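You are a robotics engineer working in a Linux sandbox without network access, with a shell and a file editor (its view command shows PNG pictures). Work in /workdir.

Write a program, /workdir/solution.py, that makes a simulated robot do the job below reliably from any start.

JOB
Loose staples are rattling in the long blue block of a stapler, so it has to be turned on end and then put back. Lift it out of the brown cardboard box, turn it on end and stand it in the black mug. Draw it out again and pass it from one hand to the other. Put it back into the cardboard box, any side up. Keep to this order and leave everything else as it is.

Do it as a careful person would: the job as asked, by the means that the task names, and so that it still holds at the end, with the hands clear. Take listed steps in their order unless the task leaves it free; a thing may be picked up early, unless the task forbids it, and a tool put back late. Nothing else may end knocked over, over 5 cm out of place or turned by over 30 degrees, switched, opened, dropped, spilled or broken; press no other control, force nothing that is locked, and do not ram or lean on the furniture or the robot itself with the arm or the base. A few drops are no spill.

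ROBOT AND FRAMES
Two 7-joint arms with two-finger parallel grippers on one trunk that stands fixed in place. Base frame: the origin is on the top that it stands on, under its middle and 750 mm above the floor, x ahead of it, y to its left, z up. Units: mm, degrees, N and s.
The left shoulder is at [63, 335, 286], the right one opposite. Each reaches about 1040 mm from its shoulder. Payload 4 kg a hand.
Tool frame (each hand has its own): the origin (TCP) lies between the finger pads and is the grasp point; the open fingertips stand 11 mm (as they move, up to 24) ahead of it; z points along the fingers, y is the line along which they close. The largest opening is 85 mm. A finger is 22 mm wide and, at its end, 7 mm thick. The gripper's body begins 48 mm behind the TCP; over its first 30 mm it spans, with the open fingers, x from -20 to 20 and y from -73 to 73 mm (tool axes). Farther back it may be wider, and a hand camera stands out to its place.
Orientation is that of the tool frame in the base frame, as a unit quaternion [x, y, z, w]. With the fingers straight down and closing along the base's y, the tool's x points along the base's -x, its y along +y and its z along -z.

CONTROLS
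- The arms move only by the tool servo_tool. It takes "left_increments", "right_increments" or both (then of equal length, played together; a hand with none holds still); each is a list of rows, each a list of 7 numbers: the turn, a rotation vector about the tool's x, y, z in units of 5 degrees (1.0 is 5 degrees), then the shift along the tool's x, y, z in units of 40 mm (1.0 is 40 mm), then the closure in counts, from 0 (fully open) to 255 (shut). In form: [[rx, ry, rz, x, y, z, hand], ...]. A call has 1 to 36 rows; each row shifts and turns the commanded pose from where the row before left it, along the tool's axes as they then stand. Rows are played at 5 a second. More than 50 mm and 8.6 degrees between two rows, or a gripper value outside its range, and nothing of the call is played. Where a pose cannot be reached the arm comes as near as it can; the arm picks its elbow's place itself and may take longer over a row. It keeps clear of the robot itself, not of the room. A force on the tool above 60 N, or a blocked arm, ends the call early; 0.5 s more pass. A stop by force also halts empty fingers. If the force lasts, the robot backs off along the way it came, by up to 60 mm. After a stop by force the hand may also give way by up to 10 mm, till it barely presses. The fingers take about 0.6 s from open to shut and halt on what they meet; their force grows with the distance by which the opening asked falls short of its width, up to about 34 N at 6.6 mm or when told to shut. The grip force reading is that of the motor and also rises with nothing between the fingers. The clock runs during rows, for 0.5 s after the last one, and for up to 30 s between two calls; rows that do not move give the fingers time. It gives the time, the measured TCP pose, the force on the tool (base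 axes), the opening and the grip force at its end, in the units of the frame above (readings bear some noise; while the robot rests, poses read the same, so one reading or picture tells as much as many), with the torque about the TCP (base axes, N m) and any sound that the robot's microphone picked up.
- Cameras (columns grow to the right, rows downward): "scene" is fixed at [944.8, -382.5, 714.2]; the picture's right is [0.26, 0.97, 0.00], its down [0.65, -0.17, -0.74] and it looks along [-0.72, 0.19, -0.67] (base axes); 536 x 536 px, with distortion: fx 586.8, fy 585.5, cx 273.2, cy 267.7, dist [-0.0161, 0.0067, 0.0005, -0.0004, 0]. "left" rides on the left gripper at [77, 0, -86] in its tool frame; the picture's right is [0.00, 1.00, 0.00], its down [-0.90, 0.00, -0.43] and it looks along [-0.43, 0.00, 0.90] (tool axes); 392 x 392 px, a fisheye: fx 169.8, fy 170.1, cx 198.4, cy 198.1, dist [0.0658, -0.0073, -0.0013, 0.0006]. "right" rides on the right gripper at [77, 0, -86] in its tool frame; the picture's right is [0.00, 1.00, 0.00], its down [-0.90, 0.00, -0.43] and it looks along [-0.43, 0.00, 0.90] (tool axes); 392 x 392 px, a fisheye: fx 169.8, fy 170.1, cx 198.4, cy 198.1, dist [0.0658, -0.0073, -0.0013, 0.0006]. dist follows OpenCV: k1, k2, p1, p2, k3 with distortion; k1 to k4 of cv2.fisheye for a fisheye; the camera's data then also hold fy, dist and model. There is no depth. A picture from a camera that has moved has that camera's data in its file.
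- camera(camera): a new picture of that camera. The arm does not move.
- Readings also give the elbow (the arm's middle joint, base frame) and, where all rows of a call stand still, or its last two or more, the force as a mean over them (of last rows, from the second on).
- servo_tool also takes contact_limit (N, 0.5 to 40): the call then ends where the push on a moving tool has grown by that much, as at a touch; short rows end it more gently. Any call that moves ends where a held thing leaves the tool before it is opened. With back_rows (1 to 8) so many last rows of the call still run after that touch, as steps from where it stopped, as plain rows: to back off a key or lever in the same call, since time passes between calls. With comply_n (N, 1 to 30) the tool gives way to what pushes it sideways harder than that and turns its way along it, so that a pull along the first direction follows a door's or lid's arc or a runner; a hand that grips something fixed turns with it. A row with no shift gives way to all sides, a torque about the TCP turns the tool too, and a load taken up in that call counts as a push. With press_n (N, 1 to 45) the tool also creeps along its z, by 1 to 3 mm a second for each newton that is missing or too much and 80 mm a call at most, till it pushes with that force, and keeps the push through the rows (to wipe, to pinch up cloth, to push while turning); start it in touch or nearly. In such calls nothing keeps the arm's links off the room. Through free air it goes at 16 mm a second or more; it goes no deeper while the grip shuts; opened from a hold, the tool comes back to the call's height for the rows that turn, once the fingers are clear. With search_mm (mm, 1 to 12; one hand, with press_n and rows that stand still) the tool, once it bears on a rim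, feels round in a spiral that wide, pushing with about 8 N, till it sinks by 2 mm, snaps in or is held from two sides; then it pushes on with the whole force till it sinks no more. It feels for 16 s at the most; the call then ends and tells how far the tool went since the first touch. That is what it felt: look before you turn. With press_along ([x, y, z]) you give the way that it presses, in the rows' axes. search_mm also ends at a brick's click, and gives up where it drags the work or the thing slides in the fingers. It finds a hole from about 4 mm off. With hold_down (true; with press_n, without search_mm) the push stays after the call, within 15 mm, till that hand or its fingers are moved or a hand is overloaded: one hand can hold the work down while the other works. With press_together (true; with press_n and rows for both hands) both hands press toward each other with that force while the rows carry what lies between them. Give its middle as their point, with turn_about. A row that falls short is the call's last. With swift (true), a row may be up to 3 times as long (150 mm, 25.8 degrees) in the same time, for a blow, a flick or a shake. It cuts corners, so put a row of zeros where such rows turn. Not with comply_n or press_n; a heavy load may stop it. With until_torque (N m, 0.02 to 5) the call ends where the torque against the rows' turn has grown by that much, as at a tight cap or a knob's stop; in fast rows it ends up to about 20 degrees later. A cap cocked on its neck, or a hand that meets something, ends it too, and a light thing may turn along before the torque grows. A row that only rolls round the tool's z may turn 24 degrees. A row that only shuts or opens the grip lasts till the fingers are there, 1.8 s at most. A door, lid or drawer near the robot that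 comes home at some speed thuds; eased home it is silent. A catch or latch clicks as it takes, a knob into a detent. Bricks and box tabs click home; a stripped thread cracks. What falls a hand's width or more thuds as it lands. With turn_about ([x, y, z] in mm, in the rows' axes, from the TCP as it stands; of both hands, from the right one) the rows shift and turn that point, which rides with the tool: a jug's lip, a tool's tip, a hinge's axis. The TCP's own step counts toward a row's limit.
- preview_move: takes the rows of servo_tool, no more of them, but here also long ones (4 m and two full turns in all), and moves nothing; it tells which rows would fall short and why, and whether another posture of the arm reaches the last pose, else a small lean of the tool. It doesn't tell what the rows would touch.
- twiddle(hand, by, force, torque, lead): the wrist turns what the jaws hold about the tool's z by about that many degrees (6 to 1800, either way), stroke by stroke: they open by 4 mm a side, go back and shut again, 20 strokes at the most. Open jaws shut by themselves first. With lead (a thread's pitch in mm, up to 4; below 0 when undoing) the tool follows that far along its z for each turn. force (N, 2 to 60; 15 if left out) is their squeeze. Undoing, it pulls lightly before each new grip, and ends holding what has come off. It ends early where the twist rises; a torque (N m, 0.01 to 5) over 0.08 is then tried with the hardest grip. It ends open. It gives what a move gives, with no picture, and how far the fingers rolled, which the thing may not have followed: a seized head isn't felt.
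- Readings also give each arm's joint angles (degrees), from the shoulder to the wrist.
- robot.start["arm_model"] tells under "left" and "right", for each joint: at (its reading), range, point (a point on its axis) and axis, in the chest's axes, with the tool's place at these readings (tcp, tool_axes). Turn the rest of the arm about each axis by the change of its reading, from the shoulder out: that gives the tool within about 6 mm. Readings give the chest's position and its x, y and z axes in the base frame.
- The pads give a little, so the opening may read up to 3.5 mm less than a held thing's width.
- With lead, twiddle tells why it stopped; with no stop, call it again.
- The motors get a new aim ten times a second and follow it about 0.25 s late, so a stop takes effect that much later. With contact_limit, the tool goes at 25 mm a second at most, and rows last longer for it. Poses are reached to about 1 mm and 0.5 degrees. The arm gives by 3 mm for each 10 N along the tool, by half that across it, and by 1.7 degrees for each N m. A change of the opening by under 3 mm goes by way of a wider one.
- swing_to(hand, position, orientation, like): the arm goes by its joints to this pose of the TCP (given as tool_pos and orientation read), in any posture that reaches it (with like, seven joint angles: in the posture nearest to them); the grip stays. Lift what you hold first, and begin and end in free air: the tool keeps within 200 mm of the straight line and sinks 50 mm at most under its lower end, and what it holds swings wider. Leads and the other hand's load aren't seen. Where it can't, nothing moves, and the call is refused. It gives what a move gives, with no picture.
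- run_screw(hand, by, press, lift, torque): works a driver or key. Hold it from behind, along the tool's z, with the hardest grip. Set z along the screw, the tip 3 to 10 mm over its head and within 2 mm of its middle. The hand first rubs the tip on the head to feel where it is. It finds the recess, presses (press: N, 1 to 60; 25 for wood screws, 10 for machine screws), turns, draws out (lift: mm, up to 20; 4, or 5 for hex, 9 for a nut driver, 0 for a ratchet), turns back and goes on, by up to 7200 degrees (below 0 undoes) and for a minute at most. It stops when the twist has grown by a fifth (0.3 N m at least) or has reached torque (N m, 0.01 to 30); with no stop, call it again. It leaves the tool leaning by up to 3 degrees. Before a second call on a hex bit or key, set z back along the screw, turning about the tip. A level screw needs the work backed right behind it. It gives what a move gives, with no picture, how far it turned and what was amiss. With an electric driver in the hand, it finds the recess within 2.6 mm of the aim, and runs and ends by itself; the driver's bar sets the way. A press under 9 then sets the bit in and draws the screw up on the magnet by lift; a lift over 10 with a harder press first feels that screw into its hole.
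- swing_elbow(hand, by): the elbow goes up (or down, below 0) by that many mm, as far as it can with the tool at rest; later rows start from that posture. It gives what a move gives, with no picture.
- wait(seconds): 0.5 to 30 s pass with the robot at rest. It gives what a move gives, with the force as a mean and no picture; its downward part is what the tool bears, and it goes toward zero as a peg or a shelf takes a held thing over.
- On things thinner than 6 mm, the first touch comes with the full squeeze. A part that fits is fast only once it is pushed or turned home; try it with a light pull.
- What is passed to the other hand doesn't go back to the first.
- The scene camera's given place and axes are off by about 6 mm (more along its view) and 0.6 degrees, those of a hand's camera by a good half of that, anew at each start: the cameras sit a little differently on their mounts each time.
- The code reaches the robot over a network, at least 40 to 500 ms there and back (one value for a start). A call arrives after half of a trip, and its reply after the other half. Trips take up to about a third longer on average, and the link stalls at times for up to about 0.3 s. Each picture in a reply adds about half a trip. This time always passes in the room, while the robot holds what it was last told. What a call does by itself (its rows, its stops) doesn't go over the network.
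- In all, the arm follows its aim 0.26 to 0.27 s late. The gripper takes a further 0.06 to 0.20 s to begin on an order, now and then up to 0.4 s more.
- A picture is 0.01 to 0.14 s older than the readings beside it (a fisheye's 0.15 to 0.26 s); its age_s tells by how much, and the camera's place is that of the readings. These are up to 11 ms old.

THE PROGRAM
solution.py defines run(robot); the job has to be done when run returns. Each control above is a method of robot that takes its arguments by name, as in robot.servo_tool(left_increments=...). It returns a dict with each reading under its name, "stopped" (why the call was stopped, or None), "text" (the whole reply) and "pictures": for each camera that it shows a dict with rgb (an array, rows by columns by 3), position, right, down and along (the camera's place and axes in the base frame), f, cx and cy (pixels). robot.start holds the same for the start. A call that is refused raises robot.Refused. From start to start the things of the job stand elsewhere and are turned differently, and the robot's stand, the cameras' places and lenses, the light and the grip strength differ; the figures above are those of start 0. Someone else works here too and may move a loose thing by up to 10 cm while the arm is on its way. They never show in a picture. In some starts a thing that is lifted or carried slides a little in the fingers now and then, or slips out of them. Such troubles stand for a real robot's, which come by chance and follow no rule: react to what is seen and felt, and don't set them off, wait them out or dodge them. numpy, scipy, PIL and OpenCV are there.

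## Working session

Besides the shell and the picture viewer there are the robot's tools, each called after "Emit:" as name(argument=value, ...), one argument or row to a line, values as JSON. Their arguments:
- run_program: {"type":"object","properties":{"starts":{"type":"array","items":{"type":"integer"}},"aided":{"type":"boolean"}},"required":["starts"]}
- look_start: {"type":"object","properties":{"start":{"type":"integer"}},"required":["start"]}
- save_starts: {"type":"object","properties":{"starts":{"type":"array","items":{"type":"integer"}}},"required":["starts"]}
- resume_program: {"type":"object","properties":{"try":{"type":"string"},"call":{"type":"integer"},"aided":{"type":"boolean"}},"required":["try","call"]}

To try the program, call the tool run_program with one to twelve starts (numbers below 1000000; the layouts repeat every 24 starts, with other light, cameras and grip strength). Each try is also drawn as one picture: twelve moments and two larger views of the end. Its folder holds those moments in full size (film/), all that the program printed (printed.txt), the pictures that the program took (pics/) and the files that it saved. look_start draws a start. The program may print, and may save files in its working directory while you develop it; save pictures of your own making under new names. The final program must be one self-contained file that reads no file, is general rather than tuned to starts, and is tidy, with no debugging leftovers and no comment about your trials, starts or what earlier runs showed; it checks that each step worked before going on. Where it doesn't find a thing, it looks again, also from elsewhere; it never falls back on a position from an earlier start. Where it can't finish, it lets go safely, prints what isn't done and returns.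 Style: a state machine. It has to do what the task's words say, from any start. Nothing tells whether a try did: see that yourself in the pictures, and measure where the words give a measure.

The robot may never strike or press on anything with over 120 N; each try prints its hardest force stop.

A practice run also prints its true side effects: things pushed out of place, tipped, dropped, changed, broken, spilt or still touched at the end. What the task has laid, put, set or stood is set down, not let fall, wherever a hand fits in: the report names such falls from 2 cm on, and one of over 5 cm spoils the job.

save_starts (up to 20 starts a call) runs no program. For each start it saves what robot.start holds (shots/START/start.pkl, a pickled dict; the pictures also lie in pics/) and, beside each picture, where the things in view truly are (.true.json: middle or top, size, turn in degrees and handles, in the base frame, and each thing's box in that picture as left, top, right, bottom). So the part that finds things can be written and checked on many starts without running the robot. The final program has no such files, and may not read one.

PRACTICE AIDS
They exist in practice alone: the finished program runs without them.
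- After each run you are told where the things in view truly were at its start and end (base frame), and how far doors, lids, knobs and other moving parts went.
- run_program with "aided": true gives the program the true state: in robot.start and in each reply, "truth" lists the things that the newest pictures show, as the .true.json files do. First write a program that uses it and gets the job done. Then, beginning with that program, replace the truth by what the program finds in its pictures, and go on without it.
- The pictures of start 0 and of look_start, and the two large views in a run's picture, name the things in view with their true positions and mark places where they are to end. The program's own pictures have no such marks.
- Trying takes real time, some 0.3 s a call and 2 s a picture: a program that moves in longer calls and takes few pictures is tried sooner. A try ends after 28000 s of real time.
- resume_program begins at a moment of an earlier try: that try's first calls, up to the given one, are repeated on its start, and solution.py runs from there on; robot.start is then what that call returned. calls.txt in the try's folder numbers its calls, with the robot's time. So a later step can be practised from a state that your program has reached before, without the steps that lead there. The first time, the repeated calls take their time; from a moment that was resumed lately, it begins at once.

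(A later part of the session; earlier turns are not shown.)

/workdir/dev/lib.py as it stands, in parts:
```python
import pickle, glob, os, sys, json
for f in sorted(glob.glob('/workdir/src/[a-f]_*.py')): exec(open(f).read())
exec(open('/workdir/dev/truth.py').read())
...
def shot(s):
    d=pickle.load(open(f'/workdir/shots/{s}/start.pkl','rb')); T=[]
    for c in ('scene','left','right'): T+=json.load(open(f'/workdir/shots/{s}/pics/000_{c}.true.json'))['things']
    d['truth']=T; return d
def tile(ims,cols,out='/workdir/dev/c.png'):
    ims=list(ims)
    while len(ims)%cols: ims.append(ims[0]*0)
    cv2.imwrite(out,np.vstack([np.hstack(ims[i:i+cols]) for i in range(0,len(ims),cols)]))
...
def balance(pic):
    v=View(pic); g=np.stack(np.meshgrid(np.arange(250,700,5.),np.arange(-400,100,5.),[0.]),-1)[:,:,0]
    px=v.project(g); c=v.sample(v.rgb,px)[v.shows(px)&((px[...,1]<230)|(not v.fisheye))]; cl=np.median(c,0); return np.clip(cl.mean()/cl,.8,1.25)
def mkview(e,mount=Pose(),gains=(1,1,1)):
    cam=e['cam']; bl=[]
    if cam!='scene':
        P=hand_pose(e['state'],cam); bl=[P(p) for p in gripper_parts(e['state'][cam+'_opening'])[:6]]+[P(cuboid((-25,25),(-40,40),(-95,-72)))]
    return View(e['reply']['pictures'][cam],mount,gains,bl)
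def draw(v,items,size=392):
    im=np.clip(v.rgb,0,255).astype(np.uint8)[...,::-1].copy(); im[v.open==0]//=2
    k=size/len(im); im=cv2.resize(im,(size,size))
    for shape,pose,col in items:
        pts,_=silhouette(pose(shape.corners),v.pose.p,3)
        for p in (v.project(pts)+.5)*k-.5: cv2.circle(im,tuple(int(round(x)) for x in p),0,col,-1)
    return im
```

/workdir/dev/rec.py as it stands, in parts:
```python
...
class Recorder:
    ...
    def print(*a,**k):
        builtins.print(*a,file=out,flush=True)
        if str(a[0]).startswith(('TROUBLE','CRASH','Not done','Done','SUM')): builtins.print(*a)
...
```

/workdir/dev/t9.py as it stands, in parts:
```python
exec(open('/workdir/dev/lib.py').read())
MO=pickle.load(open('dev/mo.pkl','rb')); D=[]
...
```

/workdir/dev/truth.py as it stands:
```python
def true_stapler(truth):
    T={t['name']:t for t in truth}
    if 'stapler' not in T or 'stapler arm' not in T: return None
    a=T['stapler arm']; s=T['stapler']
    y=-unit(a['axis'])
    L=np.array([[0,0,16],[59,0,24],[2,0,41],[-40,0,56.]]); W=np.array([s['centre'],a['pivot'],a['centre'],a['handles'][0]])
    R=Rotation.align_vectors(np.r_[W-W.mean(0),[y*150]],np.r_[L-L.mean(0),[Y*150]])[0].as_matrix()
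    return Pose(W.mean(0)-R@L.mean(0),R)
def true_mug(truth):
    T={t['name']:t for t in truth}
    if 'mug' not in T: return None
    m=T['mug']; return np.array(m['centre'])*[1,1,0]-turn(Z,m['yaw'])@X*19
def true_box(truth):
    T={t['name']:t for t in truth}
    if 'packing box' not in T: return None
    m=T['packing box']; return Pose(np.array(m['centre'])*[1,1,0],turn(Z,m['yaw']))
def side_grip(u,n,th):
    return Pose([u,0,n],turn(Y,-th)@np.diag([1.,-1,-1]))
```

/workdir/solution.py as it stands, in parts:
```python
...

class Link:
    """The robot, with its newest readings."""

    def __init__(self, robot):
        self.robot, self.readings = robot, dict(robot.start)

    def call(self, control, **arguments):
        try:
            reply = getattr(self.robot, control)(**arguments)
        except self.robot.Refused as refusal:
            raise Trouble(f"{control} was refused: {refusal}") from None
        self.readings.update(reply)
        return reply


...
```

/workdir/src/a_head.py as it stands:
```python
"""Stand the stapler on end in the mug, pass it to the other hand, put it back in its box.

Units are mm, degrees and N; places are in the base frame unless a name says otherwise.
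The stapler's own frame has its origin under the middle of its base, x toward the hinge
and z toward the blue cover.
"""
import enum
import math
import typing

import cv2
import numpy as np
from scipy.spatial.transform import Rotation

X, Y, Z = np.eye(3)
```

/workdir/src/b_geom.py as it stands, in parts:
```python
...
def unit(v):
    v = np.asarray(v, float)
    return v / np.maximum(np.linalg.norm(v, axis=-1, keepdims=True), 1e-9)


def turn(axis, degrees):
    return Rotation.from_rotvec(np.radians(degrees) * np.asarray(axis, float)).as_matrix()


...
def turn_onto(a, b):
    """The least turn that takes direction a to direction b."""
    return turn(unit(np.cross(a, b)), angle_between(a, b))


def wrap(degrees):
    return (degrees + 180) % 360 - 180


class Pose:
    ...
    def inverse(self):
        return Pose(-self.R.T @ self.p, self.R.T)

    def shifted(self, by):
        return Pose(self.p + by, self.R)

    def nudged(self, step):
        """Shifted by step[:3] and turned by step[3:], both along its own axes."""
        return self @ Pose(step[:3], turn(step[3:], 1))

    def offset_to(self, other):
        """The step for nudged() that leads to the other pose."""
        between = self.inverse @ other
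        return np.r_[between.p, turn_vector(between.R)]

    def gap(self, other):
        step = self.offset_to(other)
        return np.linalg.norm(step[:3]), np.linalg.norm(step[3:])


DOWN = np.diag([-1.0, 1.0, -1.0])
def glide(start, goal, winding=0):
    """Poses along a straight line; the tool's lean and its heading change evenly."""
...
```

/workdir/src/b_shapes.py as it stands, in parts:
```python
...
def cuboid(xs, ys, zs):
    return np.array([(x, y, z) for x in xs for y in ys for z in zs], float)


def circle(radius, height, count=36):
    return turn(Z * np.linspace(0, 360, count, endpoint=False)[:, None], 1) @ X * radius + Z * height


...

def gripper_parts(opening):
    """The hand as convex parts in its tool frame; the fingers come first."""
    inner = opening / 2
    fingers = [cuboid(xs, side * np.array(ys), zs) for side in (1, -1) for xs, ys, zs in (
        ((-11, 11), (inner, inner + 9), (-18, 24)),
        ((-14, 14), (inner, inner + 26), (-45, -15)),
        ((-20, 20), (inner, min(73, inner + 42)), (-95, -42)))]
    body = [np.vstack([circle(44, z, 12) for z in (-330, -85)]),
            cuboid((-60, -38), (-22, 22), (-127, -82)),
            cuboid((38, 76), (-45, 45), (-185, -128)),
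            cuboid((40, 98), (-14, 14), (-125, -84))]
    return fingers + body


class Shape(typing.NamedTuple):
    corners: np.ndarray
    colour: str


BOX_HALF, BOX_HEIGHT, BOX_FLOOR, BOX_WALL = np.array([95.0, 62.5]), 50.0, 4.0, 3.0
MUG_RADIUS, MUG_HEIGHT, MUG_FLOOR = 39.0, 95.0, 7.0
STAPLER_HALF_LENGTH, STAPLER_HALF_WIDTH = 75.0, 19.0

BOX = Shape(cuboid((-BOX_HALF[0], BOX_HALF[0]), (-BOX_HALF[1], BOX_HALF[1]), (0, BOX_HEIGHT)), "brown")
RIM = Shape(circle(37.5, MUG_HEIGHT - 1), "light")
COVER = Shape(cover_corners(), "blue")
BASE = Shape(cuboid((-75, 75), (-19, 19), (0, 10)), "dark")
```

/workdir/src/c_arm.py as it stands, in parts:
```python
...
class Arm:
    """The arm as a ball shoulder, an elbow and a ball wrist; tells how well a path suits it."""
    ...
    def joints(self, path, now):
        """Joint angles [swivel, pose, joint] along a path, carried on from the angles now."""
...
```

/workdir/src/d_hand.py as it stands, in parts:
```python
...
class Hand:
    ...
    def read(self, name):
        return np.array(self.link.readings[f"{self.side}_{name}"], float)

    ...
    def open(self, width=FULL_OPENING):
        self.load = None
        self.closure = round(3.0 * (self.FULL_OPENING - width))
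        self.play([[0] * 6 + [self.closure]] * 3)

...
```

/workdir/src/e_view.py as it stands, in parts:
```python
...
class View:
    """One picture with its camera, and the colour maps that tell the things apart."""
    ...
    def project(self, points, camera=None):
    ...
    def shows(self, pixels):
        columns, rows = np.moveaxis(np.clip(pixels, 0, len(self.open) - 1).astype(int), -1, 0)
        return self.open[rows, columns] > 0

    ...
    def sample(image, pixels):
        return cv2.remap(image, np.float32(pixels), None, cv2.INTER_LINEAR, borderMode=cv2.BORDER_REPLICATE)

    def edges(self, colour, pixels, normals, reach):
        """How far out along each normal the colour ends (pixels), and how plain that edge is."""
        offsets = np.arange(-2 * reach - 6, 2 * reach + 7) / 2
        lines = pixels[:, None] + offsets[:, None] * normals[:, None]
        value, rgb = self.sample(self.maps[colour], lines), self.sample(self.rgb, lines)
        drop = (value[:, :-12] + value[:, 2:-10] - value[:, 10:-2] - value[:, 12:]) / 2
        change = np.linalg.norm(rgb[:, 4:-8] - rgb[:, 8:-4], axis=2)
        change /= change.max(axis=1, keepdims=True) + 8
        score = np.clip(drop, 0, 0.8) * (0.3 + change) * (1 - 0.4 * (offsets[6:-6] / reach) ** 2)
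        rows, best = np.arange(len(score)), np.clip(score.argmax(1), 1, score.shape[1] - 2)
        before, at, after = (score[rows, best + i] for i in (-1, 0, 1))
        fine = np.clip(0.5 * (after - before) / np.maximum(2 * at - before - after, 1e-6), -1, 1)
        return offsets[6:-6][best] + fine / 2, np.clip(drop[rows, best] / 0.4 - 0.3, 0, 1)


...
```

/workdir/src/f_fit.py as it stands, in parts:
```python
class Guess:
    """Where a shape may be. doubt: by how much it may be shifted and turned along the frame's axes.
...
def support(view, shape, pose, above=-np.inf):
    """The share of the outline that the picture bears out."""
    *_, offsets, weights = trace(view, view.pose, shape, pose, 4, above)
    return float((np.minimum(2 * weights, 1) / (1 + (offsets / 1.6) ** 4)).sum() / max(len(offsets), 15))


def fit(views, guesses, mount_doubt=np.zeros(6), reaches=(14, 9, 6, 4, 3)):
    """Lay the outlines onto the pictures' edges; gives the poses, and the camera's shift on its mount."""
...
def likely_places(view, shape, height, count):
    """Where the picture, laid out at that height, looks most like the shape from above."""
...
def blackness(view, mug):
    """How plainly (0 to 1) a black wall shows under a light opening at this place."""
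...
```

```bash
cd /workdir && sed -i 's/circle(37.5, MUG_HEIGHT - 1)/circle(38.5, MUG_HEIGHT)/' src/b_shapes.py && cat > dev/t7.py <<'EOF'
exec(open('/workdir/dev/lib.py').read())
def search(v,shape,h,doubt):
    out=[]
    for p in likely_places(v,shape,h,8):
        q=fit([v],[Guess(shape,p,doubt)],reaches=(6,4,3))[0][0]; out.append((support(v,shape,q)*blackness(v,q),q))
    return out
F=[];G=[]
def crop(v,q,txt):
    im=draw(v,[(RIM,q,(0,255,0))],len(v.rgb)*2); c=(v.project(q.p+Z*70)*2).astype(int); im=cv2.copyMakeBorder(im,75,75,75,75,0)[c[1]:c[1]+150,c[0]:c[0]+150].copy(); im=cv2.resize(im,(150,150)); cv2.putText(im,txt,(2,12),0,.45,(0,0,255)); return im
for s in range(0,40):
    d=shot(s); M=true_mug(d['truth'])
    for cam in ('scene','right'):
        e=dict(cam=cam,state=d,reply=d); v=mkview(e,gains=balance(d['pictures'][cam]))
        if M is None: continue
        for a,q in search(v,RIM,95,[15,15,0,0,0,0]):
            (G if np.linalg.norm(q.p-M)<35 else F).append((a,crop(v,q,f'{s}{cam[0]} {a:.2f}')))
F.sort(key=lambda x:-x[0]); G.sort(key=lambda x:x[0])
print(np.array([a for a,_ in G])); print(np.array([a for a,_ in F[:30]]))
tile([i for _,i in F[:20]]+[i for _,i in G[:20]],10)
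EOF
python3 dev/t7.py
```

```text
[0.   0.   0.   0.05 0.12 0.36 0.4  0.47 0.53 0.61 0.66 0.75 0.76 0.77 0.78 0.78 0.81 0.81 0.82 0.83 0.83 0.84 0.85 0.86 0.87 0.89 0.91 0.91 0.92 0.93 0.94
 0.95 0.95 0.95 0.96 0.96 0.96 0.96 0.96 0.97 0.97 0.97 0.98 0.98 0.98 0.98 0.98 0.98 0.99 0.99 0.99 0.99 0.99 0.99 0.99 0.99 0.99 0.99 0.99 0.99 0.99 1.
 1.   1.  ]
[0.78 0.78 0.75 0.73 0.7  0.69 0.68 0.67 0.67 0.67 0.66 0.65 0.65 0.64 0.64 0.62 0.61 0.61 0.61 0.61 0.59 0.58 0.58 0.57 0.57 0.53 0.52 0.51 0.51 0.51]
```

View /workdir/dev/c.png

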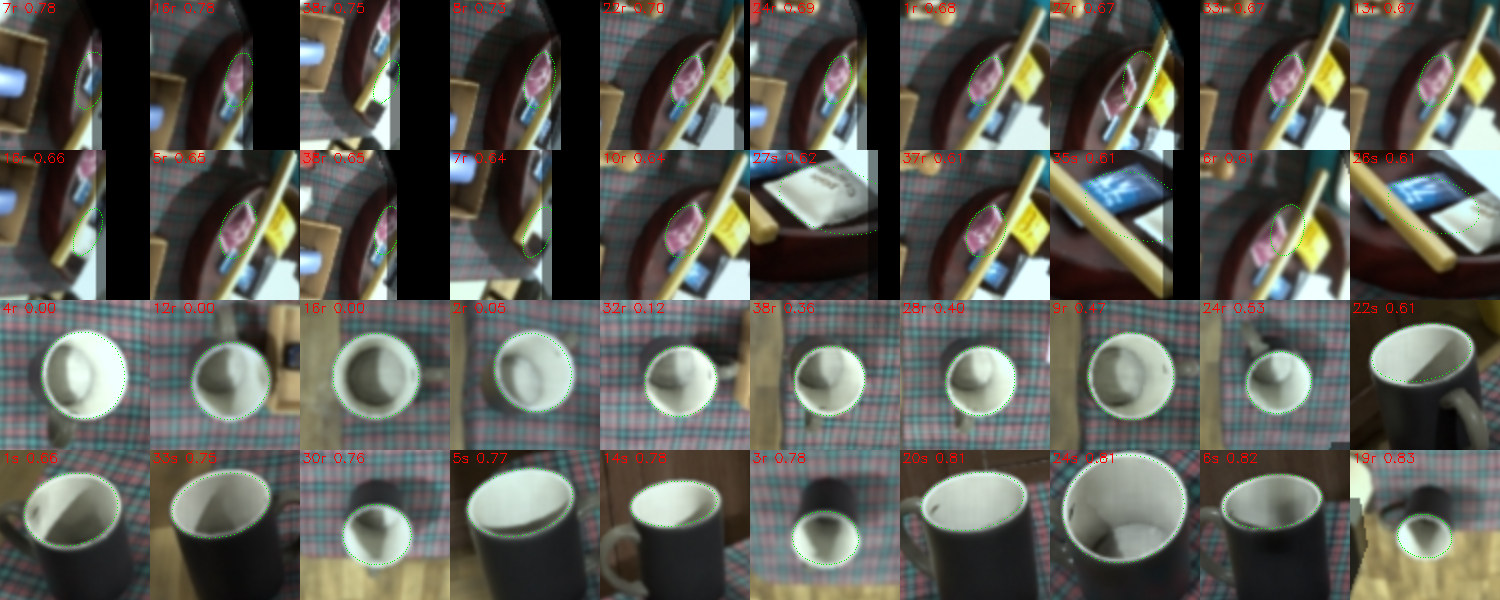

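```bash
cd /workdir && python3 - <<'EOF'
s=open('/workdir/src/b_shapes.py').read()
a=s.index('def gripper_parts'); b=s.index('class Shape')
s=s[:a]+s[b:]
s+='''STAPLER = np.vstack([COVER.corners, BASE.corners])


def hand_blocks(opening):
    """The hand as blocks (ranges along the tool's x, y, z): six of the fingers, then the body."""
    inner = opening / 2
    fingers = [(xs, sorted(side * np.array(ys)), zs) for side in (1, -1) for xs, ys, zs in (
        ((-11, 11), (inner, inner + 9), (-18, 24)),
        ((-14, 14), (inner, inner + 26), (-45, -15)),
        ((-20, 20), (inner, min(73, inner + 42)), (-95, -42)))]
    return np.array(fingers + [
        ((-25, 25), (-40, 40), (-95, -72)),
        ((-42, 42), (-42, 42), (-330, -95)),
        ((-60, -38), (-22, 22), (-127, -82)),
        ((38, 76), (-45, 45), (-185, -128)),
        ((40, 98), (-14, 14), (-125, -84))], float)


def block_points(blocks, count=2):
    return np.vstack([cuboid(*np.linspace(*block.T, count).T) for block in blocks])


def block_distance(blocks, points):
    beyond = np.maximum(blocks[:, :, 0] - points[:, None], points[:, None] - blocks[:, :, 1])
    return np.linalg.norm(np.maximum(beyond, 0), axis=2).min()


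def box_walls():
    (length, width), heights = BOX_HALF - BOX_WALL / 2, np.linspace(0, BOX_HEIGHT, 6)
    return np.vstack([cuboid(np.linspace(-length, length, 39), (-width, width), heights),
                      cuboid((-length, length), np.linspace(-width, width, 26), heights)])


BOX_WALLS = box_walls()
MUG_WALL = np.vstack([circle(MUG_RADIUS, height) for height in np.linspace(0, MUG_HEIGHT, 8)])


class Grip(typing.NamedTuple):
    """A way to hold the stapler: the tool in its frame, the opening before, the width felt."""
    tool: Pose
    opening: float
    widths: tuple


def cover_grip(along, height, lean):
    """On the two sides of the cover, with the camera toward the hinge."""
    return Grip(Pose([along, 0, height], turn(Y, -lean) @ turn(X, 180)), 60, (30, 37.2))


def hinge_grip(along, side, lean):
    """On top and base at the hinge, where a squeeze does not work it, for a stapler on its side."""
    axes = turn(X, -90 * side) @ turn(Y, lean) @ DOWN
    return Grip(Pose([along, 10 * side, 22], axes), 68, (36, 49))


NOSE_GRIPS = [cover_grip(-46, 52, 45)] + [cover_grip(-46, 51, lean) for lean in (28, 22, 14, 0)]
MIDDLE_GRIPS = [cover_grip(14, 48, -10), cover_grip(26, 45, -20), cover_grip(8, 49, 10)]
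HINGE_GRIPS = [hinge_grip(along, side, lean) for along, lean in ((62, 30), (56, 15), (52, 0))
               for side in (1, -1)]
'''
open('/workdir/src/b_shapes.py','w').write(s)

s=open('/workdir/src/e_view.py').read()
s=s.replace('''    def edges(self''','''    def neutral_gains(self):
        """The gains for red, green and blue that make the table grey."""
        pixels = self.project(cuboid(np.arange(200, 700, 7), np.arange(-400, 400, 7), [0]))
        colours = self.sample(self.rgb, pixels[None])[0][self.shows(pixels)]
        tint = np.median(np.vstack([colours, np.full(3, 100)]), axis=0)
        return np.clip(tint.mean() / tint, 0.8, 1.25)

    def edges(self''')
s+='''

class Camera:
    """A camera, with what has been learnt of its seat on the mount and of its colour cast."""

    def __init__(self, link, name):
        self.link, self.name, self.mount, self.gains = link, name, Pose(), None

    def view(self, blinds=()):
        picture = self.link.call("camera", camera=self.name)["pictures"][self.name]
        if self.gains is None:
            self.gains = View(picture, blinds=blinds).neutral_gains()
        return View(picture, self.mount, self.gains, blinds)
'''
open('/workdir/src/e_view.py','w').write(s)
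EOF
cat > src/d_hand.py <<'EOF'


class Trouble(Exception):
    """A step did not work out; the job decides how to go on."""


class Link:
    """The robot, with its newest readings."""

    def __init__(self, robot):
        self.robot, self.readings = robot, dict(robot.start)

    def call(self, control, **arguments):
        try:
            reply = getattr(self.robot, control)(**arguments)
        except self.robot.Refused as refusal:
            raise Trouble(f"{control} was refused: {refusal}") from None
        self.readings.update(reply)
        return reply


def choose(options, rate, good, least, what):
    """The first option that rates as good, else the best, if that will do."""
    best, best_rating = None, least
    for option in options:
        rating = rate(option)
        if rating >= good:
            return option
        if rating > best_rating:
            best, best_rating = option, rating
    if best is None:
        raise Trouble(f"there is no way to {what}")
    return best


class Hand:
    """One arm with its gripper and camera. load: the stapler's pose in the tool frame, if held."""

    FULL_OPENING, SHUT = 85.0, 255

    def __init__(self, link, side):
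        self.link, self.side = link, side
        start = link.robot.start
        chest = Pose(start["chest position"], np.transpose(start["chest axes"]))
        self.arm = Arm(start["arm_model"][side], chest)
        self.camera = Camera(link, side)
        self.closure, self.load = 0, None
        self.home = self.above(self.arm.shoulder * [1, 1.1, 0] + X * 440, 320)

    def read(self, name):
        return np.array(self.link.readings[f"{self.side}_{name}"], float)

    @property
    def pose(self):
        return Pose(self.read("tool_pos"), Rotation.from_quat(self.read("orientation")).as_matrix())

    def above(self, point, height, twist=0):
        """Fingers down over a point, the wrist twisted by so much from the middle of its range."""
        out = point - self.arm.shoulder
        heading = math.degrees(math.atan2(out[1], out[0])) + 180 + twist
        return Pose([point[0], point[1], height], turn(Z, heading) @ DOWN)

    def lowest(self, pose):
        points = block_points(hand_blocks(self.FULL_OPENING))
        if self.load is not None:
            points = np.vstack([points, self.load(STAPLER)])
        return pose(points)[:, 2].min()

    def view(self, past_load=False):
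        """A picture from this hand; past_load leaves out what the held stapler hides."""
        parts = [cuboid(*block) for block in hand_blocks(self.read("opening"))[:7]]
        if past_load and self.load is not None:
            parts.append(self.load(STAPLER * [1, 1.15, 1]))
        return self.camera.view([self.pose(part) for part in parts])

    def route(self, *goals):
        """The path through the goals that suits the joints best, and the room it leaves them."""
        pose, angles, least, whole = self.pose, self.read("joint angles"), np.inf, []
        for goal in goals:
            paths = [glide(pose, goal, winding) for winding in (0, 1, -1)]
            rated = [(*self.arm.ease(path, angles), path) for path in paths]
            room, angles, path = max(rated, key=lambda r: min(r[0], 25) - 0.2 * len(r[2]))
            pose, least, whole = goal, min(least, room), whole + path
        return least, whole

    def ease(self, *goals):
        """The room that the joints keep on the way through the goals, clear over the table."""
        return self.route(*self.overpass(goals[0]), *goals)[0]

    def overpass(self, goal):
        """Two poses over start and goal, between which hand and load clear all on the table."""
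        floor = CRUISE_EMPTY if self.load is None else CRUISE_LOADED
        ends = [pose.shifted(Z * max(0, floor - self.lowest(pose))) for pose in (self.pose, goal)]
        dip = max(0, floor - min(self.lowest(pose) for pose in glide(*ends)[::2]))
        return [pose.shifted(Z * dip) for pose in ends]

    def play(self, rows, **guards):
        """Play rows; returns why the robot stopped them early, or None."""
        stopped = self.link.call("servo_tool", **{f"{self.side}_increments": rows}, **guards)["stopped"]
        self.check_load("left the tool" in (stopped or ""))
        return stopped

    def check_load(self, lost=False):
        if self.load is not None and (lost or self.read("opening") < 15):
            self.load = None
            raise Trouble(f"the stapler slipped out of the {self.side} hand")

    def follow(self, path, **guards):
        for first in range(0, len(path), 36):
            part = [self.pose] + path[first:first + 36]
            steps = np.array([a.offset_to(b) for a, b in zip(part, part[1:])])
            rows = np.c_[steps[:, 3:] / 5, steps[:, :3] / 40, np.full(len(steps), self.closure)]
            stopped = self.play(rows.tolist(), **guards)
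            if stopped:
                return stopped
        return None

    def move(self, *goals):
        """Go through free air by way of these poses."""
        for _ in range(3):
            stopped = self.follow(self.route(*goals)[1] + [goals[-1]])
            if stopped:
                raise Trouble(stopped)
            distance, angle = self.pose.gap(goals[-1])
            if distance < 3 and angle < 2:
                return
            goals = goals[-1:]
        raise Trouble(f"the {self.side} hand does not reach {goals[-1].p.round()}")

    def travel(self, goal):
        self.move(*self.overpass(goal), goal)

    def feel(self, goal, limit):
        """Go slowly to a pose, or until a touch; tells how far short of it the hand stopped."""
        start = self.pose
        count = max(1, math.ceil(start.gap(goal)[0] / 4))
        step = start.offset_to(goal)
        self.follow([start.nudged(step * (i + 1) / count) for i in range(count)], contact_limit=limit)
        return self.pose.gap(goal)[0]

    def unfold(self):
        """From free air, go home in the posture with the elbow up and every joint mid-range."""
        angles = wrap(self.arm.joints([self.home], np.zeros(7))[len(Arm.SWIVELS) // 2, 0])
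        self.link.call("swing_to", hand=self.side, position=self.home.p.tolist(), like=angles.tolist(),
                       orientation=Rotation.from_matrix(self.home.R).as_quat().tolist())

    def park(self):
        if self.pose.gap(self.home)[0] > 10:
            self.travel(self.home)

    def open(self, width=FULL_OPENING):
        self.load = None
        closure = round(3.0 * (self.FULL_OPENING - width))
        if closure != self.closure:
            self.closure = closure
            self.play([[0] * 6 + [closure]] * 4)

    def shut(self):
        self.closure = self.SHUT
        self.play([[0] * 6 + [self.closure]] * 5)
        return float(self.read("opening"))
EOF
cat > src/g_job.py <<'EOF'


# ------------------------------------------------------------------ finding things

ON_TABLE = (15, 15, 0, 0, 0, 8)
MOUNT_DOUBT = np.array([3, 3, 5, 0.5, 0.5, 0.5])
LOOKOUTS = [(460, -170), (460, 170), (420, -420), (420, 420), (640, -250), (640, 250)]


def upended(mug, heading, end, tip, middle=26.5):
    """The stapler upright over the mug's axis, its hinge (end 1) or nose (end -1) down at height tip."""
    axes = turn(Z, heading) @ turn(Y, 90 * end)
    return Pose(mug.p * [1, 1, 0] + Z * (tip + STAPLER_HALF_LENGTH), axes) @ Pose(-Z * middle)


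def lying(place, heading, roll, floor):
    """The stapler flat on its base (roll 0) or on a side (roll 90, -90), its middle over a place."""
    height = floor + (STAPLER_HALF_WIDTH if roll else 28)
    return Pose(place.p * [1, 1, 0] + Z * height, place.R @ turn(Z, heading) @ turn(X, roll)) @ Pose(-Z * 28)


class Scene:
    """Where the box, the mug and the stapler are, and how to find them."""

    def __init__(self, link):
        self.hands = [Hand(link, "right"), Hand(link, "left")]
        self.camera = Camera(link, "scene")
        self.box = self.mug = self.stapler = None

    def holder(self):
        return next((hand for hand in self.hands if hand.load is not None), None)

    def nearest(self, point):
        return min(self.hands, key=lambda hand: np.linalg.norm(point - hand.arm.shoulder))

    def make_way(self, hand):
        for other in self.hands:
            if other is not hand:
                other.park()

    def in_box(self, points):
        return bool((np.abs(self.box.inverse(points)[..., :2]) < BOX_HALF + 2).all())

    def in_mug(self, stapler):
        return abs(stapler.R[2, 0]) > 0.85 and np.linalg.norm((stapler(Z * 26) - self.mug.p)[:2]) < 30

    def room(self, hand_poses, opening):
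        """The least gap (mm) of a hand to table, box and mug; little where it dips among other things."""
        blocks = hand_blocks(opening)
        walls = np.vstack([self.box(BOX_WALLS), self.mug(MUG_WALL)])
        return min(min(block_distance(blocks, pose.inverse(walls)),
                       pose(block_points(blocks))[:, 2].min() + 2,
                       max(3, pose(block_points(blocks[6:]))[:, 2].min() - CLUTTER_HEIGHT + 8))
                   for pose in hand_poses)

    def look(self, point, height, twists=(0, 45, -45, 90, -90), aside=0, hand=None):
        """A picture from over a point, or from so far aside of it."""
        hand = hand or self.holder() or self.nearest(point)
        if hand.load is not None:
            aside = 110
        self.make_way(hand)
        poses = [hand.above(point, height, twist) @ Pose(Y * side * aside)
                 for twist in twists for side in (1, -1)]
        hand.travel(choose(poses, hand.ease, 18, 3, f"look at {np.round(point[:2])}"))
        return hand.view(past_load=True)

    def tour(self, last_seen):
        """Pictures from one place after another."""
        places = LOOKOUTS if last_seen is None else [last_seen.p[:2]] + LOOKOUTS
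        for i, place in enumerate(places):
            with contextlib.suppress(OutOfReach):
                yield self.look(np.r_[place, 0], 300, aside=100 if i == 0 and last_seen else 0)
            if i == 0:
                yield self.camera.view()

    def find(self, shape, name, last_seen):
        """Find the box or the mug: spot it from afar, then make sure from close by."""
        def likeness(view, guess):
            pose = fit([view], [Guess(shape, guess, ON_TABLE)])[0][0]
            share = support(view, shape, pose)
            return share * (0.75 + 0.25 * blackness(view, pose) if shape is RIM else 1), pose

        top, refuted = shape.corners[:, 2].max(), []
        for view in self.tour(last_seen):
            rated = [likeness(view, place) for place in likely_places(view, shape, top, 6)]
            for share, place in sorted(rated, key=lambda r: -r[0])[:2]:
                if share < 0.5 or any(place.gap(other)[0] < 20 for other in refuted):
                    continue
                with contextlib.suppress(OutOfReach):
                    share, pose = likeness(self.look(place.p, 250, aside=100 if shape is RIM else 0), place)
                    if share > (0.78 if shape is RIM else 0.65):
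                        return pose
                refuted.append(place)
        raise Trouble(f"the {name} is not to be seen")

    def find_box(self):
        self.box = self.find(BOX, "box", self.box)

    def find_mug(self):
        self.mug = self.find(RIM, "mug", self.mug)

    def inspect(self, hand, point, lowest):
        """Three close pictures of a place from different sides."""
        return [self.look(point, lowest + rise, (twist, twist / 2, 0), hand=hand)
                for twist, rise in ((-80, 80), (0, 40), (80, 0))]

    def calibrate(self, hand):
        """Learn how a hand's camera sits on its mount from three pictures of the box."""
        hand.camera.mount = Pose()
        views = self.inspect(hand, self.box.p, 160)
        (box,), mount = fit(views, [Guess(BOX, self.box, ON_TABLE)], MOUNT_DOUBT)
        for view in views:
            view.pose = view.pose @ mount
        if min(support(view, BOX, box) for view in views) < 0.6:
            raise Trouble("the box is not where it was")
        self.box, hand.camera.mount = box, mount
        return views

    def stapler_in(self, views, guesses):
        """The stapler's pose that the pictures bear out best, if any does well enough."""
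        def rating(guess, pose):
            return (min(support(view, COVER, pose, guess.above) for view in views),
                    np.mean([support(view, BASE, pose, guess.above) for view in views]))

        rated = []
        for guess in guesses:
            pose = fit(views, [guess])[0][0]
            cover, base = rating(guess, pose)
            if cover > 0.65:
                rated.append((cover + 0.2 * base, pose))
        return max(rated, key=lambda r: r[0])[1] if rated else None

    def resting_guesses(self, view, place):
        """The ways the stapler may lie so that its cover shows at a place seen at the box's height."""
        guesses = []
        for roll, height in ((0, 54), (90, 21), (-90, 21)):
            ray = place.p + Z * BOX_HEIGHT - view.pose.p
            cover = view.pose.p + ray * (height - view.pose.p[2]) / ray[2]
            for heading in (0, 180):
                pose = lying(Pose(cover, place.R), heading, roll, BOX_FLOOR * self.in_box(cover))
                pose = pose.shifted((cover - pose(COVER.corners.mean(0))) * [1, 1, 0])
                guesses.append(Guess(COVER, pose, (12, 12, 12, 8, 8, 8)))
        return guesses

    def spot_stapler(self, views):
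        places = likely_places(views[0], COVER, BOX_HEIGHT, 2)
        return self.stapler_in(views, [g for place in places for g in self.resting_guesses(views[0], place)])

    def find_stapler(self, hand):
        """Find the stapler wherever it has come to rest: in the box, in the mug or on the table."""
        self.stapler = self.stapler or self.box
        found = self.spot_stapler(self.inspect(hand, self.box.p, 170))
        if not found:
            with contextlib.suppress(OutOfReach):
                found = self.stapler_in(self.inspect(hand, self.mug.p, 220), [
                    Guess(COVER, upended(self.mug, heading, end, MUG_FLOOR), (2, 6, 6, 20, 6, 6), above=MUG_HEIGHT + 5)
                    for heading in range(0, 360, 45) for end in (1, -1)])
        if not found:
            for view in self.tour(self.stapler):
                for place in likely_places(view, COVER, BOX_HEIGHT, 1):
                    with contextlib.suppress(OutOfReach):
                        found = self.spot_stapler(self.inspect(hand, place.p, 170))
                if found:
                    break
        if not found:
            raise Trouble("the stapler is not to be seen")
        self.stapler = found

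    def track_stapler(self, hand):
        """Make sure that the stapler is where it was, or nearly so; tells how far off it was."""
        if self.in_mug(self.stapler):
            guess = Guess(COVER, self.stapler, (2, 6, 6, 8, 5, 5), above=MUG_HEIGHT + 5)
        else:
            guess = Guess(COVER, self.stapler, (10, 10, 1.5, 1, 1, 6), Pose(self.stapler.p))
        found = self.stapler_in([hand.view()], [guess])
        if not found:
            raise Trouble("the stapler is not where it was")
        off, self.stapler = self.stapler.gap(found)[0], found
        return off

    def track_load(self, hand):
        """Measure how the stapler sits in the fingers, which it may have slid or pivoted in."""
        view, tool = hand.view(), hand.pose
        for pivots, enough in (((0,), 0.85), ((0, 15, -15, 30, -30, 50, -50, 70, -70), 0)):
            found = self.stapler_in([view], [
                Guess(COVER, tool @ Pose(R=turn(Y, pivot)) @ hand.load, (8, 1, 8, 1, 12, 1), tool)
                for pivot in pivots])
            if found and support(view, COVER, found) > enough:
                hand.load, self.stapler = tool.inverse @ found, found
                return view
        raise Trouble(f"the stapler is not to be seen in the {hand.side} hand")

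    def track(self, view, shape, pose, name):
        """The box or the mug in a picture from close by, where it was or nearly so."""
        pose = fit([view], [Guess(shape, pose, ON_TABLE)])[0][0]
        if support(view, shape, pose) < 0.55:
            raise Trouble(f"the {name} is not where it was")
        return pose


# ------------------------------------------------------------------ the job

class State(enum.Enum):
    SURVEY = "find the things"
    PICK_UP = "take up the stapler"
    STAND_IN_MUG = "stand the stapler on end in the mug"
    PASS_OVER = "draw it out and pass it to the other hand"
    PUT_BACK = "put it back into the box"
    CHECK = "make sure that it lies in the box"
    RECOVER = "get clear and look again"
    DONE = "done"


class Job:
    MOST_TROUBLES = 10
    STANDOFF = 65.0

    def __init__(self, robot):
        self.scene = Scene(Link(robot))
        self.giver = self.taker = None
        self.to_do = [State.STAND_IN_MUG, State.PASS_OVER, State.PUT_BACK]

    @property
    def worker(self):
        return self.giver if State.PASS_OVER in self.to_do else self.taker

    def run(self):
        steps = {State.SURVEY: self.survey, State.PICK_UP: self.pick_up,
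                 State.STAND_IN_MUG: self.stand_in_mug, State.PASS_OVER: self.pass_over,
                 State.PUT_BACK: self.put_back, State.CHECK: self.check, State.RECOVER: self.recover}
        state, troubles = State.SURVEY, 0
        while state is not State.DONE:
            try:
                state = steps[state]()
            except Trouble as trouble:
                print(f"Could not {state.value}: {trouble}.")
                troubles += 1
                if troubles > self.MOST_TROUBLES:
                    return self.give_up()
                state = State.RECOVER
        print("Done: the stapler stood in the mug, changed hands and is back in the box.")

    def survey(self):
        scene = self.scene
        for hand in scene.hands:
            hand.unfold()
        scene.find_mug()
        scene.find_box()
        giver = scene.nearest(scene.mug.p)
        taker = next(hand for hand in scene.hands if hand is not giver)
        scene.calibrate(taker)
        scene.stapler = scene.spot_stapler(scene.calibrate(giver))
        self.giver, self.taker = giver, taker
        if not scene.stapler:
            scene.find_stapler(giver)
        return State.PICK_UP

    def approach(self, tool):
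        """Poses on the fingers' way in to a grip."""
        return [tool @ Pose(-Z * back) for back in np.linspace(self.STANDOFF, 0, 4)]

    def take_hold(self, hand, grip):
        """From the standoff, reach in and close the fingers on the stapler."""
        if hand.feel(self.scene.stapler @ grip.tool, 6) > 5:
            raise Trouble("the fingers met something on their way in")
        width = hand.shut()
        if not grip.widths[0] < width < grip.widths[1]:
            hand.open(grip.opening)
            raise Trouble(f"the fingers closed to {width:.0f} mm")
        load = hand.pose.inverse @ self.scene.stapler
        between = turn_onto(load.R @ grip.tool.R[:, 1], Y)
        hand.load = Pose(R=between) @ load
        hand.load.p[1] -= hand.load(grip.tool.p)[1]

    def pick_up(self):
        scene, hand = self.scene, self.worker
        grips = (MIDDLE_GRIPS if hand is self.taker else []) + NOSE_GRIPS + HINGE_GRIPS

        def rate(grip):
            way = self.approach(scene.stapler @ grip.tool)
            room = scene.room(way, grip.opening)
            return min(room, hand.ease(way[0], way[-1]) / 2) if room > 0 else room

        scene.make_way(hand)
        grip = choose(grips, rate, 8, 1, "grip the stapler")
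        hand.open(grip.opening)
        standoff = self.approach(scene.stapler @ grip.tool)[0]
        (hand.move if hand.pose.gap(standoff)[0] < 50 else hand.travel)(standoff)
        if scene.track_stapler(hand) > 5:
            hand.move(self.approach(scene.stapler @ grip.tool)[0])
            if scene.track_stapler(hand) > 5 or rate(grip) < 1:
                raise Trouble("the stapler has been moved")
        self.take_hold(hand, grip)
        if hand.feel(hand.pose.shifted(Z * 30), 10) > 5:
            raise Trouble("the stapler is caught on something")
        hand.move(hand.pose.shifted(Z * max(0, MUG_HEIGHT + 20 - hand.lowest(hand.pose))))
        scene.track_load(hand)
        return self.to_do[0]

    def stand_in_mug(self):
        scene, hand = self.scene, self.giver
        end = 1 if hand.load.inverse.p[0] < 0 else -1

        def tool(heading, tip):
            middle = np.interp(tip, (MUG_FLOOR, MUG_HEIGHT), (26.5, 21 if end > 0 else 26.5))
            return upended(scene.mug, heading, end, tip, middle) @ hand.load.inverse

        def rate(heading):
            room = scene.room([tool(heading, MUG_FLOOR)], 60)
            ease = hand.ease(tool(heading, MUG_HEIGHT + 20), tool(heading, MUG_FLOOR))
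            return min(ease, 30, 10 * room) - 0.02 * hand.pose.gap(tool(heading, MUG_HEIGHT))[1]

        heading = choose(range(0, 360, 15), rate, np.inf, 0, "stand the stapler in the mug")
        hand.travel(tool(heading, MUG_HEIGHT + 25))
        for _ in range(3):
            scene.mug = scene.track(scene.track_load(hand), RIM, scene.mug, "mug")
            distance, angle = hand.pose.gap(tool(heading, MUG_HEIGHT + 25))
            if distance < 4 and angle < 2.5:
                break
            hand.move(tool(heading, MUG_HEIGHT + 25))
        hand.feel(tool(heading, MUG_HEIGHT + 5), 4)
        short = hand.feel(tool(heading, MUG_FLOOR - 10), 5)
        if not 2 < short < 18:
            raise Trouble("the stapler did not come to rest on the mug's floor")
        scene.stapler = hand.pose @ hand.load
        hand.open(float(hand.read("opening")) + 26)
        hand.move(hand.pose @ Pose(-Z * self.STANDOFF))
        scene.track_stapler(hand)
        if not scene.in_mug(scene.stapler):
            raise Trouble("the stapler does not stand in the mug")
        self.to_do.remove(State.STAND_IN_MUG)
        return State.PICK_UP

    def gap_between_hands(self, grip):
        """The least gap between the hands, in the stapler's frame, as one comes and the other leaves."""
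        holding = self.giver.load.inverse
        pairs = ([(holding, pose) for pose in self.approach(grip.tool)]
                 + [(pose, grip.tool) for pose in self.approach(holding)])
        blocks = hand_blocks(grip.opening + 5)
        points = block_points(blocks, 4)
        return min(block_distance(blocks, (a.inverse @ b)(points)) for pair in pairs for a, b in (pair, pair[::-1]))

    def offers(self, grip):
        """Poses of the stapler low over the box in which each hand comes from above and its own side."""
        giving, taking = self.giver.load.inverse.R[:, 2], grip.tool.R[:, 2]
        across = unit(self.taker.arm.shoulder - self.giver.arm.shoulder)
        even = Rotation.align_vectors([-Z, across], unit([giving + taking, giving - taking]))[0].as_matrix()
        for swing in (0, 20, -20, 45, -45):
            for tip in (15, 0, -15):
                axes = turn(Z, swing) @ turn(np.cross(Z, across), tip) @ even
                pose = Pose(self.scene.box.p, axes) @ Pose(-Z * 28)
                low = min(self.giver.lowest(pose @ self.giver.load.inverse), self.taker.lowest(pose @ grip.tool))
                yield pose.shifted(Z * (CLUTTER_HEIGHT + 5 - low))

    def pass_over(self):
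        scene, giver, taker = self.scene, self.giver, self.taker
        grip = choose(MIDDLE_GRIPS + NOSE_GRIPS[2:], self.gap_between_hands, 10, 3, "fit in both hands")

        def rate(offer):
            giving, taking = offer @ giver.load.inverse, offer @ grip.tool
            return min(giver.ease(giving), taker.ease(taking @ Pose(-Z * 150), taking),
                       4 * scene.room([giving, taking], grip.opening))

        giver.travel(choose(self.offers(grip), rate, 18, 3, "meet the other hand") @ giver.load.inverse)
        scene.track_load(giver)
        taker.open(grip.opening)
        taker.travel(scene.stapler @ grip.tool @ Pose(-Z * 150))
        giver.check_load()
        try:
            taker.move(self.approach(scene.stapler @ grip.tool)[0])
            scene.track_load(giver)
            if self.gap_between_hands(grip) < 3:
                raise Trouble("the stapler has slid too far")
            taker.move(self.approach(scene.stapler @ grip.tool)[0])
            self.take_hold(taker, grip)
        except Trouble:
            taker.open(grip.opening)
            taker.move(taker.pose @ Pose(-Z * 80))
            raise
        giver.open(float(giver.read("opening")) + 26)
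        taker.check_load()
        self.to_do.remove(State.PASS_OVER)
        giver.move(giver.pose @ Pose(-Z * 90))
        giver.park()
        taker.check_load()
        scene.track_load(taker)
        return State.PUT_BACK

    def lay_in_box(self, hand):
        scene = self.scene

        def tool(way, height):
            return lying(scene.box, *way, BOX_FLOOR + height) @ hand.load.inverse

        def rate(way):
            room = scene.room([tool(way, 0), tool(way, 25)], float(hand.read("opening")) + 26)
            return min(room, hand.ease(tool(way, 70), tool(way, 0)) / 2) if room > 0 else room

        ways = sorted(((heading, roll) for heading in (0, 180) for roll in (0, 90, -90)),
                      key=lambda way: hand.pose.gap(tool(way, 0))[1] + abs(way[1]))
        way = choose(ways, rate, 6, 1, "lay the stapler into the box")
        over = tool(way, 85)
        (hand.move if hand.pose.gap(over)[0] < 60 and hand.pose.gap(over)[1] < 45 else hand.travel)(over)
        scene.track_load(hand)
        scene.box = scene.track(hand.view(past_load=True), BOX, scene.box, "box")
        hand.move(tool(way, 60))
        if not 2 < hand.feel(tool(way, -12), 5) < 22:
            raise Trouble("the stapler did not come to rest on the box's floor")
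        scene.stapler = hand.pose @ hand.load
        hand.open(float(hand.read("opening")) + 24)
        hand.move(hand.pose @ Pose(-Z * self.STANDOFF), hand.pose.shifted(Z * 130))

    def put_back(self):
        self.lay_in_box(self.taker)
        return State.CHECK

    def check(self):
        scene = self.scene
        view = self.taker.view()
        scene.box = scene.track(view, BOX, scene.box, "box")
        scene.track_stapler(self.taker)
        corners = scene.stapler(BASE.corners)
        if not scene.in_box(corners) or corners[:, 2].max() > BOX_HEIGHT + 5:
            raise Trouble("the stapler does not lie flat in the box")
        self.to_do.clear()
        self.taker.park()
        return State.DONE

    def get_clear(self):
        """Raise the hands straight up, the empty ones first."""
        for hand in sorted(self.scene.hands, key=lambda hand: hand.load is not None):
            with contextlib.suppress(Trouble):
                hand.check_load()
            if hand.load is None and hand.closure == Hand.SHUT and hand.read("opening") > 15:
                hand.open(min(float(hand.read("opening")) + 24, Hand.FULL_OPENING))
            rise = (CRUISE_EMPTY if hand.load is None else CRUISE_LOADED) - hand.lowest(hand.pose)
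            if rise > 5:
                hand.feel(hand.pose.shifted(Z * rise), 15)
            if hand.load is None:
                hand.open()

    def recover(self):
        scene = self.scene
        self.get_clear()
        if self.giver is None:
            return State.SURVEY
        holder = scene.holder()
        if holder:
            scene.make_way(holder)
            scene.track_load(holder)
            (scene.find_mug if self.to_do[0] is State.STAND_IN_MUG else scene.find_box)()
            return self.to_do[0]
        scene.find_box()
        if self.worker is self.giver:
            scene.find_mug()
        scene.find_stapler(self.worker)
        return State.PICK_UP

    def give_up(self):
        """Set down what is held, in the box if that can be done, and leave the hands clear."""
        hand = self.scene.holder()
        if hand:
            with contextlib.suppress(Trouble):
                self.scene.make_way(hand)
                self.lay_in_box(hand)
        if hand and hand.load is not None:
            with contextlib.suppress(Trouble):
                hand.feel(hand.pose.shifted(-Z * (hand.lowest(hand.pose) + 10)), 5)
                hand.open()
        with contextlib.suppress(Trouble):
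            self.get_clear()
        print("Not done: " + "; ".join(state.value for state in self.to_do) + ".")


def run(robot):
    Job(robot).run()
EOF
python3 - <<'EOF'
s=open('/workdir/src/d_hand.py').read()
s=s.replace('''class Link:''','''class OutOfReach(Trouble):
    """No pose that would serve suits the arm."""


class Link:''',1).replace('raise Trouble(f"there is no way','raise OutOfReach(f"there is no way')
open('/workdir/src/d_hand.py','w').write(s)
s=open('/workdir/src/b_shapes.py').read()
s=s.replace('''STAPLER_HALF_LENGTH, STAPLER_HALF_WIDTH = 75.0, 19.0
''','''STAPLER_HALF_LENGTH, STAPLER_HALF_WIDTH = 75.0, 19.0
CLUTTER_HEIGHT = 80.0
CRUISE_LOADED, CRUISE_EMPTY = 120.0, 135.0
''')
open('/workdir/src/b_shapes.py','w').write(s)
EOF
sed -i 's/^import enum$/import contextlib\nimport enum/' src/a_head.py
cat > dev/rec.py <<'EOF'

# ---- development recorder (not part of the final program)
import pickle, traceback, time as _time
JOB=[]
_init=Job.__init__
def _i(s,r): _init(s,r); JOB.append(s)
Job.__init__=_i
def _where():
    return '/'.join(f.name for f in traceback.extract_stack() if f.name in('survey','pick_up','stand_in_mug','pass_over','put_back','check','recover','give_up','find_mug','find_box','calibrate','find_stapler','track_stapler','track_load'))
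class Recorder:
    def __init__(s,robot):
        s._r=robot; s.start=robot.start; s.Refused=robot.Refused; s.log=[]; s.state=dict(robot.start); s.n=0; s.truth=None; s.worst={}
        s.log.append(dict(n=0,note='start',reply=dict(robot.start),state={}))
    def compare(s):
        if not s.truth or not JOB: return
        sc=JOB[0].scene; t=s.truth; s.truth=None; out=[]
        S,M,B=true_stapler(t),true_mug(t),true_box(t)
        if S is not None:
            out.append(f'S* {S.p.round()} {S.R[:,0].round(2)} {S.R[:,2].round(2)} arm {[x["now"] for x in t if x["name"]=="stapler arm"]}')
            if sc.stapler is not None and ('track' in s.note): out.append(f'dS {S.offset_to(sc.stapler).round(1)}'); s.worst['S']=max(s.worst.get('S',0),round(S.gap(sc.stapler)[0],1))
            for h in sc.hands:
                if h.load is not None:
                    g=S.inverse@h.pose; out.append(f'grip {g.p.round()} {math.degrees(math.atan2(g.R[0,2],-g.R[2,2])):.0f}')
        if M is not None and sc.mug is not None: out.append(f'dM {(sc.mug.p-M)[:2].round(1)}')
        if B is not None and sc.box is not None: out.append(f'dB {(sc.box.p-B.p)[:2].round(1)}')
        print('     ',*out)
    def __getattr__(s,name):
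        def f(**kw):
            s.compare()
            r=getattr(s._r,name)(**kw); s.n+=1
            s.state.update({k:v for k,v in r.items() if k not in('pictures','truth','text','arm_model')})
            if name=='camera':
                s.note=_where(); s.truth=r.get('truth'); print(f'  #{s.n} see',kw['camera'],s.note)
                cam={c.name:(c.mount.p,c.mount.R,c.gains) for c in [h.camera for h in JOB[0].scene.hands]+[JOB[0].scene.camera]}[kw['camera']] if JOB else None
                s.log.append(dict(n=s.n,note=s.note,cam=kw['camera'],reply=r,calib=cam,state={k:v for k,v in s.state.items() if k not in('pictures','truth','text','arm_model')}))
            elif name!='preview_move':
                h=kw.get('hand') or ('left' if 'left_increments' in kw else 'right')
                g=lambda k:s.state[h+'_'+k]
                print(f"  #{s.n} {s.state['clock']:.0f} {name[:3]} {h[0]} n={len(kw.get(h+'_increments',[]))} p={[round(x) for x in g('tool_pos')]} F={g('force')} op={g('opening')} J={[round(j) for j in g('joint angles')]} ez={g('elbow')[2]:.0f}".replace(', ',' '), ('STOP: '+r['stopped'].split('; the commanded')[0].split('): ')[-1][:60]) if r['stopped'] else '', *[f'{k}: {v}' for k,v in r.items() if 'sound' in k or 'short' in k or 'heard' in k])
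                s.worst['ez']=min(s.worst.get('ez',999),round(g('elbow')[2]))
            return r
        return f
_run=run
def run(robot):
    global print
    import builtins
    np.set_printoptions(suppress=True)
    out=open('log.txt','w')
    def print(*a,**k):
        builtins.print(*a,file=out,flush=True)
        if str(a[0]).startswith(('Could','CRASH','Not done','SUM')): builtins.print(*a)
    rec=Recorder(robot)
    try: _run(rec)
    except Exception: print('CRASH',traceback.format_exc())
    finally:
        print('SUM',rec.n,'calls',round(rec.state['clock']),'s',rec.worst)
        pickle.dump(rec.log,open('log.pkl','wb'))
EOF
cat > build.sh <<'EOF'
#!/bin/bash
cd /workdir
P="src/a_head.py src/b_geom.py src/b_shapes.py src/e_view.py src/f_fit.py src/c_arm.py src/d_hand.py src/g_job.py"
if [ "$1" = final ]; then cat $P > solution.py; else cat $P dev/truth.py $2 dev/rec.py > solution.py; fi
python3 -c "import ast;ast.parse(open('solution.py').read())" && wc -l solution.py
EOF
chmod +x build.sh && ./build.sh && sed -i "s/src\/\[a-f\]_/src\/[a-g]_/; s/\[P(p) for p in gripper_parts(e\['state'\]\[cam+'_opening'\])\[:6\]\]+\[P(cuboid((-25,25),(-40,40),(-95,-72)))\]/[P(cuboid(*b)) for b in hand_blocks(e['state'][cam+'_opening'])[:7]]/" dev/lib.py && python3 -c "
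exec(open('/workdir/dev/lib.py').read())
for g in HINGE_GRIPS[:2]+NOSE_GRIPS[:1]: print(g.tool.p,g.tool.R.T)
print(side_grip(-46,52,45).R.T)"
```

```text
1186 solution.py
[62. 10. 22.] [[-0.87  0.5   0.  ]
 [ 0.    0.   -1.  ]
 [-0.5  -0.87 -0.  ]]
[ 62. -10.  22.] [[-0.87 -0.5   0.  ]
 [ 0.    0.    1.  ]
 [-0.5   0.87 -0.  ]]
[-46.   0.  52.] [[ 0.71  0.    0.71]
 [-0.   -1.    0.  ]
 [ 0.71 -0.   -0.71]]
[[ 0.71  0.    0.71]
 [ 0.   -1.    0.  ]
 [ 0.71  0.   -0.71]]
```

Emit:
run_program(
  starts=[3],
  aided=true,
)

```text
start 3: the program ran to its end; ended at 629 s after 376 calls; force stops 0; side effects: none; picture: runs/010_start3/film.png
truly, at the start (base frame, mm): stapler middle [510.0, -30.0, 20.0], turned 90.0 degrees; mug middle [553.0, -291.0, 48.0], turned -22.0 degrees; packing box middle [510.0, -30.0, 25.0], turned 90.0 degrees; wooden stick middle [438.0, 221.0, 70.0], turned 158.0 degrees; stapler arm middle [510.0, -28.0, 45.0], turned to -0.0 degrees (shut 0.0, open 9.0); fruit bread pack middle [419.0, 227.0, 30.0], turned -135.0 degrees; rubber stamp middle [320.0, 70.0, 39.0], turned 100.0 degrees; index card middle [360.0, -180.0, 1.0], turned 178.0 degrees; wafer pack middle [498.0, 280.0, 20.0], turned 155.0 degrees; wooden bowl middle [490.0, 298.0, 31.0], turned 90.0 degrees; ink pad middle [300.0, -40.0, 8.0], turned 90.0 degrees; cracker pack middle [572.0, 295.0, 27.0], turned 165.0 degrees; cake pack middle [411.0, 347.0, 31.0], turned 150.0 degrees; plain sheet middle [587.0, 367.0, 58.0]; drink sachet middle [509.0, 386.0, 48.0], turned 89.0 degrees; drink sachet middle [511.0, 386.0, 31.0], turned 92.0 degrees
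truly, at the end (base frame, mm): stapler middle [510.0, -30.0, 20.0], turned 90.0 degrees; mug middle [553.0, -291.0, 48.0], turned -22.0 degrees; packing box middle [510.0, -30.0, 25.0], turned 90.0 degrees; wooden stick middle [438.0, 221.0, 70.0], turned 158.0 degrees; drink sachet middle [509.0, 386.0, 48.0], turned 89.0 degrees; cake pack middle [411.0, 347.0, 31.0], turned 150.0 degrees; drink sachet middle [511.0, 386.0, 31.0], turned 92.0 degrees; wooden bowl middle [490.0, 298.0, 31.0], turned 90.0 degrees; wafer pack middle [498.0, 280.0, 20.0], turned 155.0 degrees; fruit bread pack middle [419.0, 227.0, 30.0], turned -135.0 degrees; drink sachet middle [512.0, 388.0, 23.0], turned 89.0 degrees; plain sheet middle [587.0, 367.0, 58.0]; drink sachet middle [513.0, 386.0, 14.0], turned 86.0 degrees; tub lid middle [270.0, 418.0, 74.0], turned 83.0 degrees; cracker pack middle [572.0, 295.0, 27.0], turned 165.0 degrees; ice cream tub middle [270.0, 418.0, 38.0], turned 83.0 degrees
truly, parts that move: stapler arm turns from 0 (shut) to 9 (open) degrees: -0 at the start, -0 to -0 on the way, -0 at the end
Could not find the things: the mug is not to be seen.
Could not find the things: the mug is not to be seen.
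Could not find the things: the mug is not to be seen.
Could not find the things: the mug is not to be seen.
Could not find the things: the mug is not to be seen.
Could not find the things: the mug is not to be seen.
Could not find the things: the mug is not to be seen.
Could not find the things: the mug is not to be seen.
Could not find the things: the mug is not to be seen.
Could not find the things: the mug is not to be seen.
Could not find the things: the mug is not to be seen.
Not done: stand the stapler on end in the mug; draw it out and pass it to the other hand; put it back into the box.
SUM 376 calls 629 s {'ez': 605}
```

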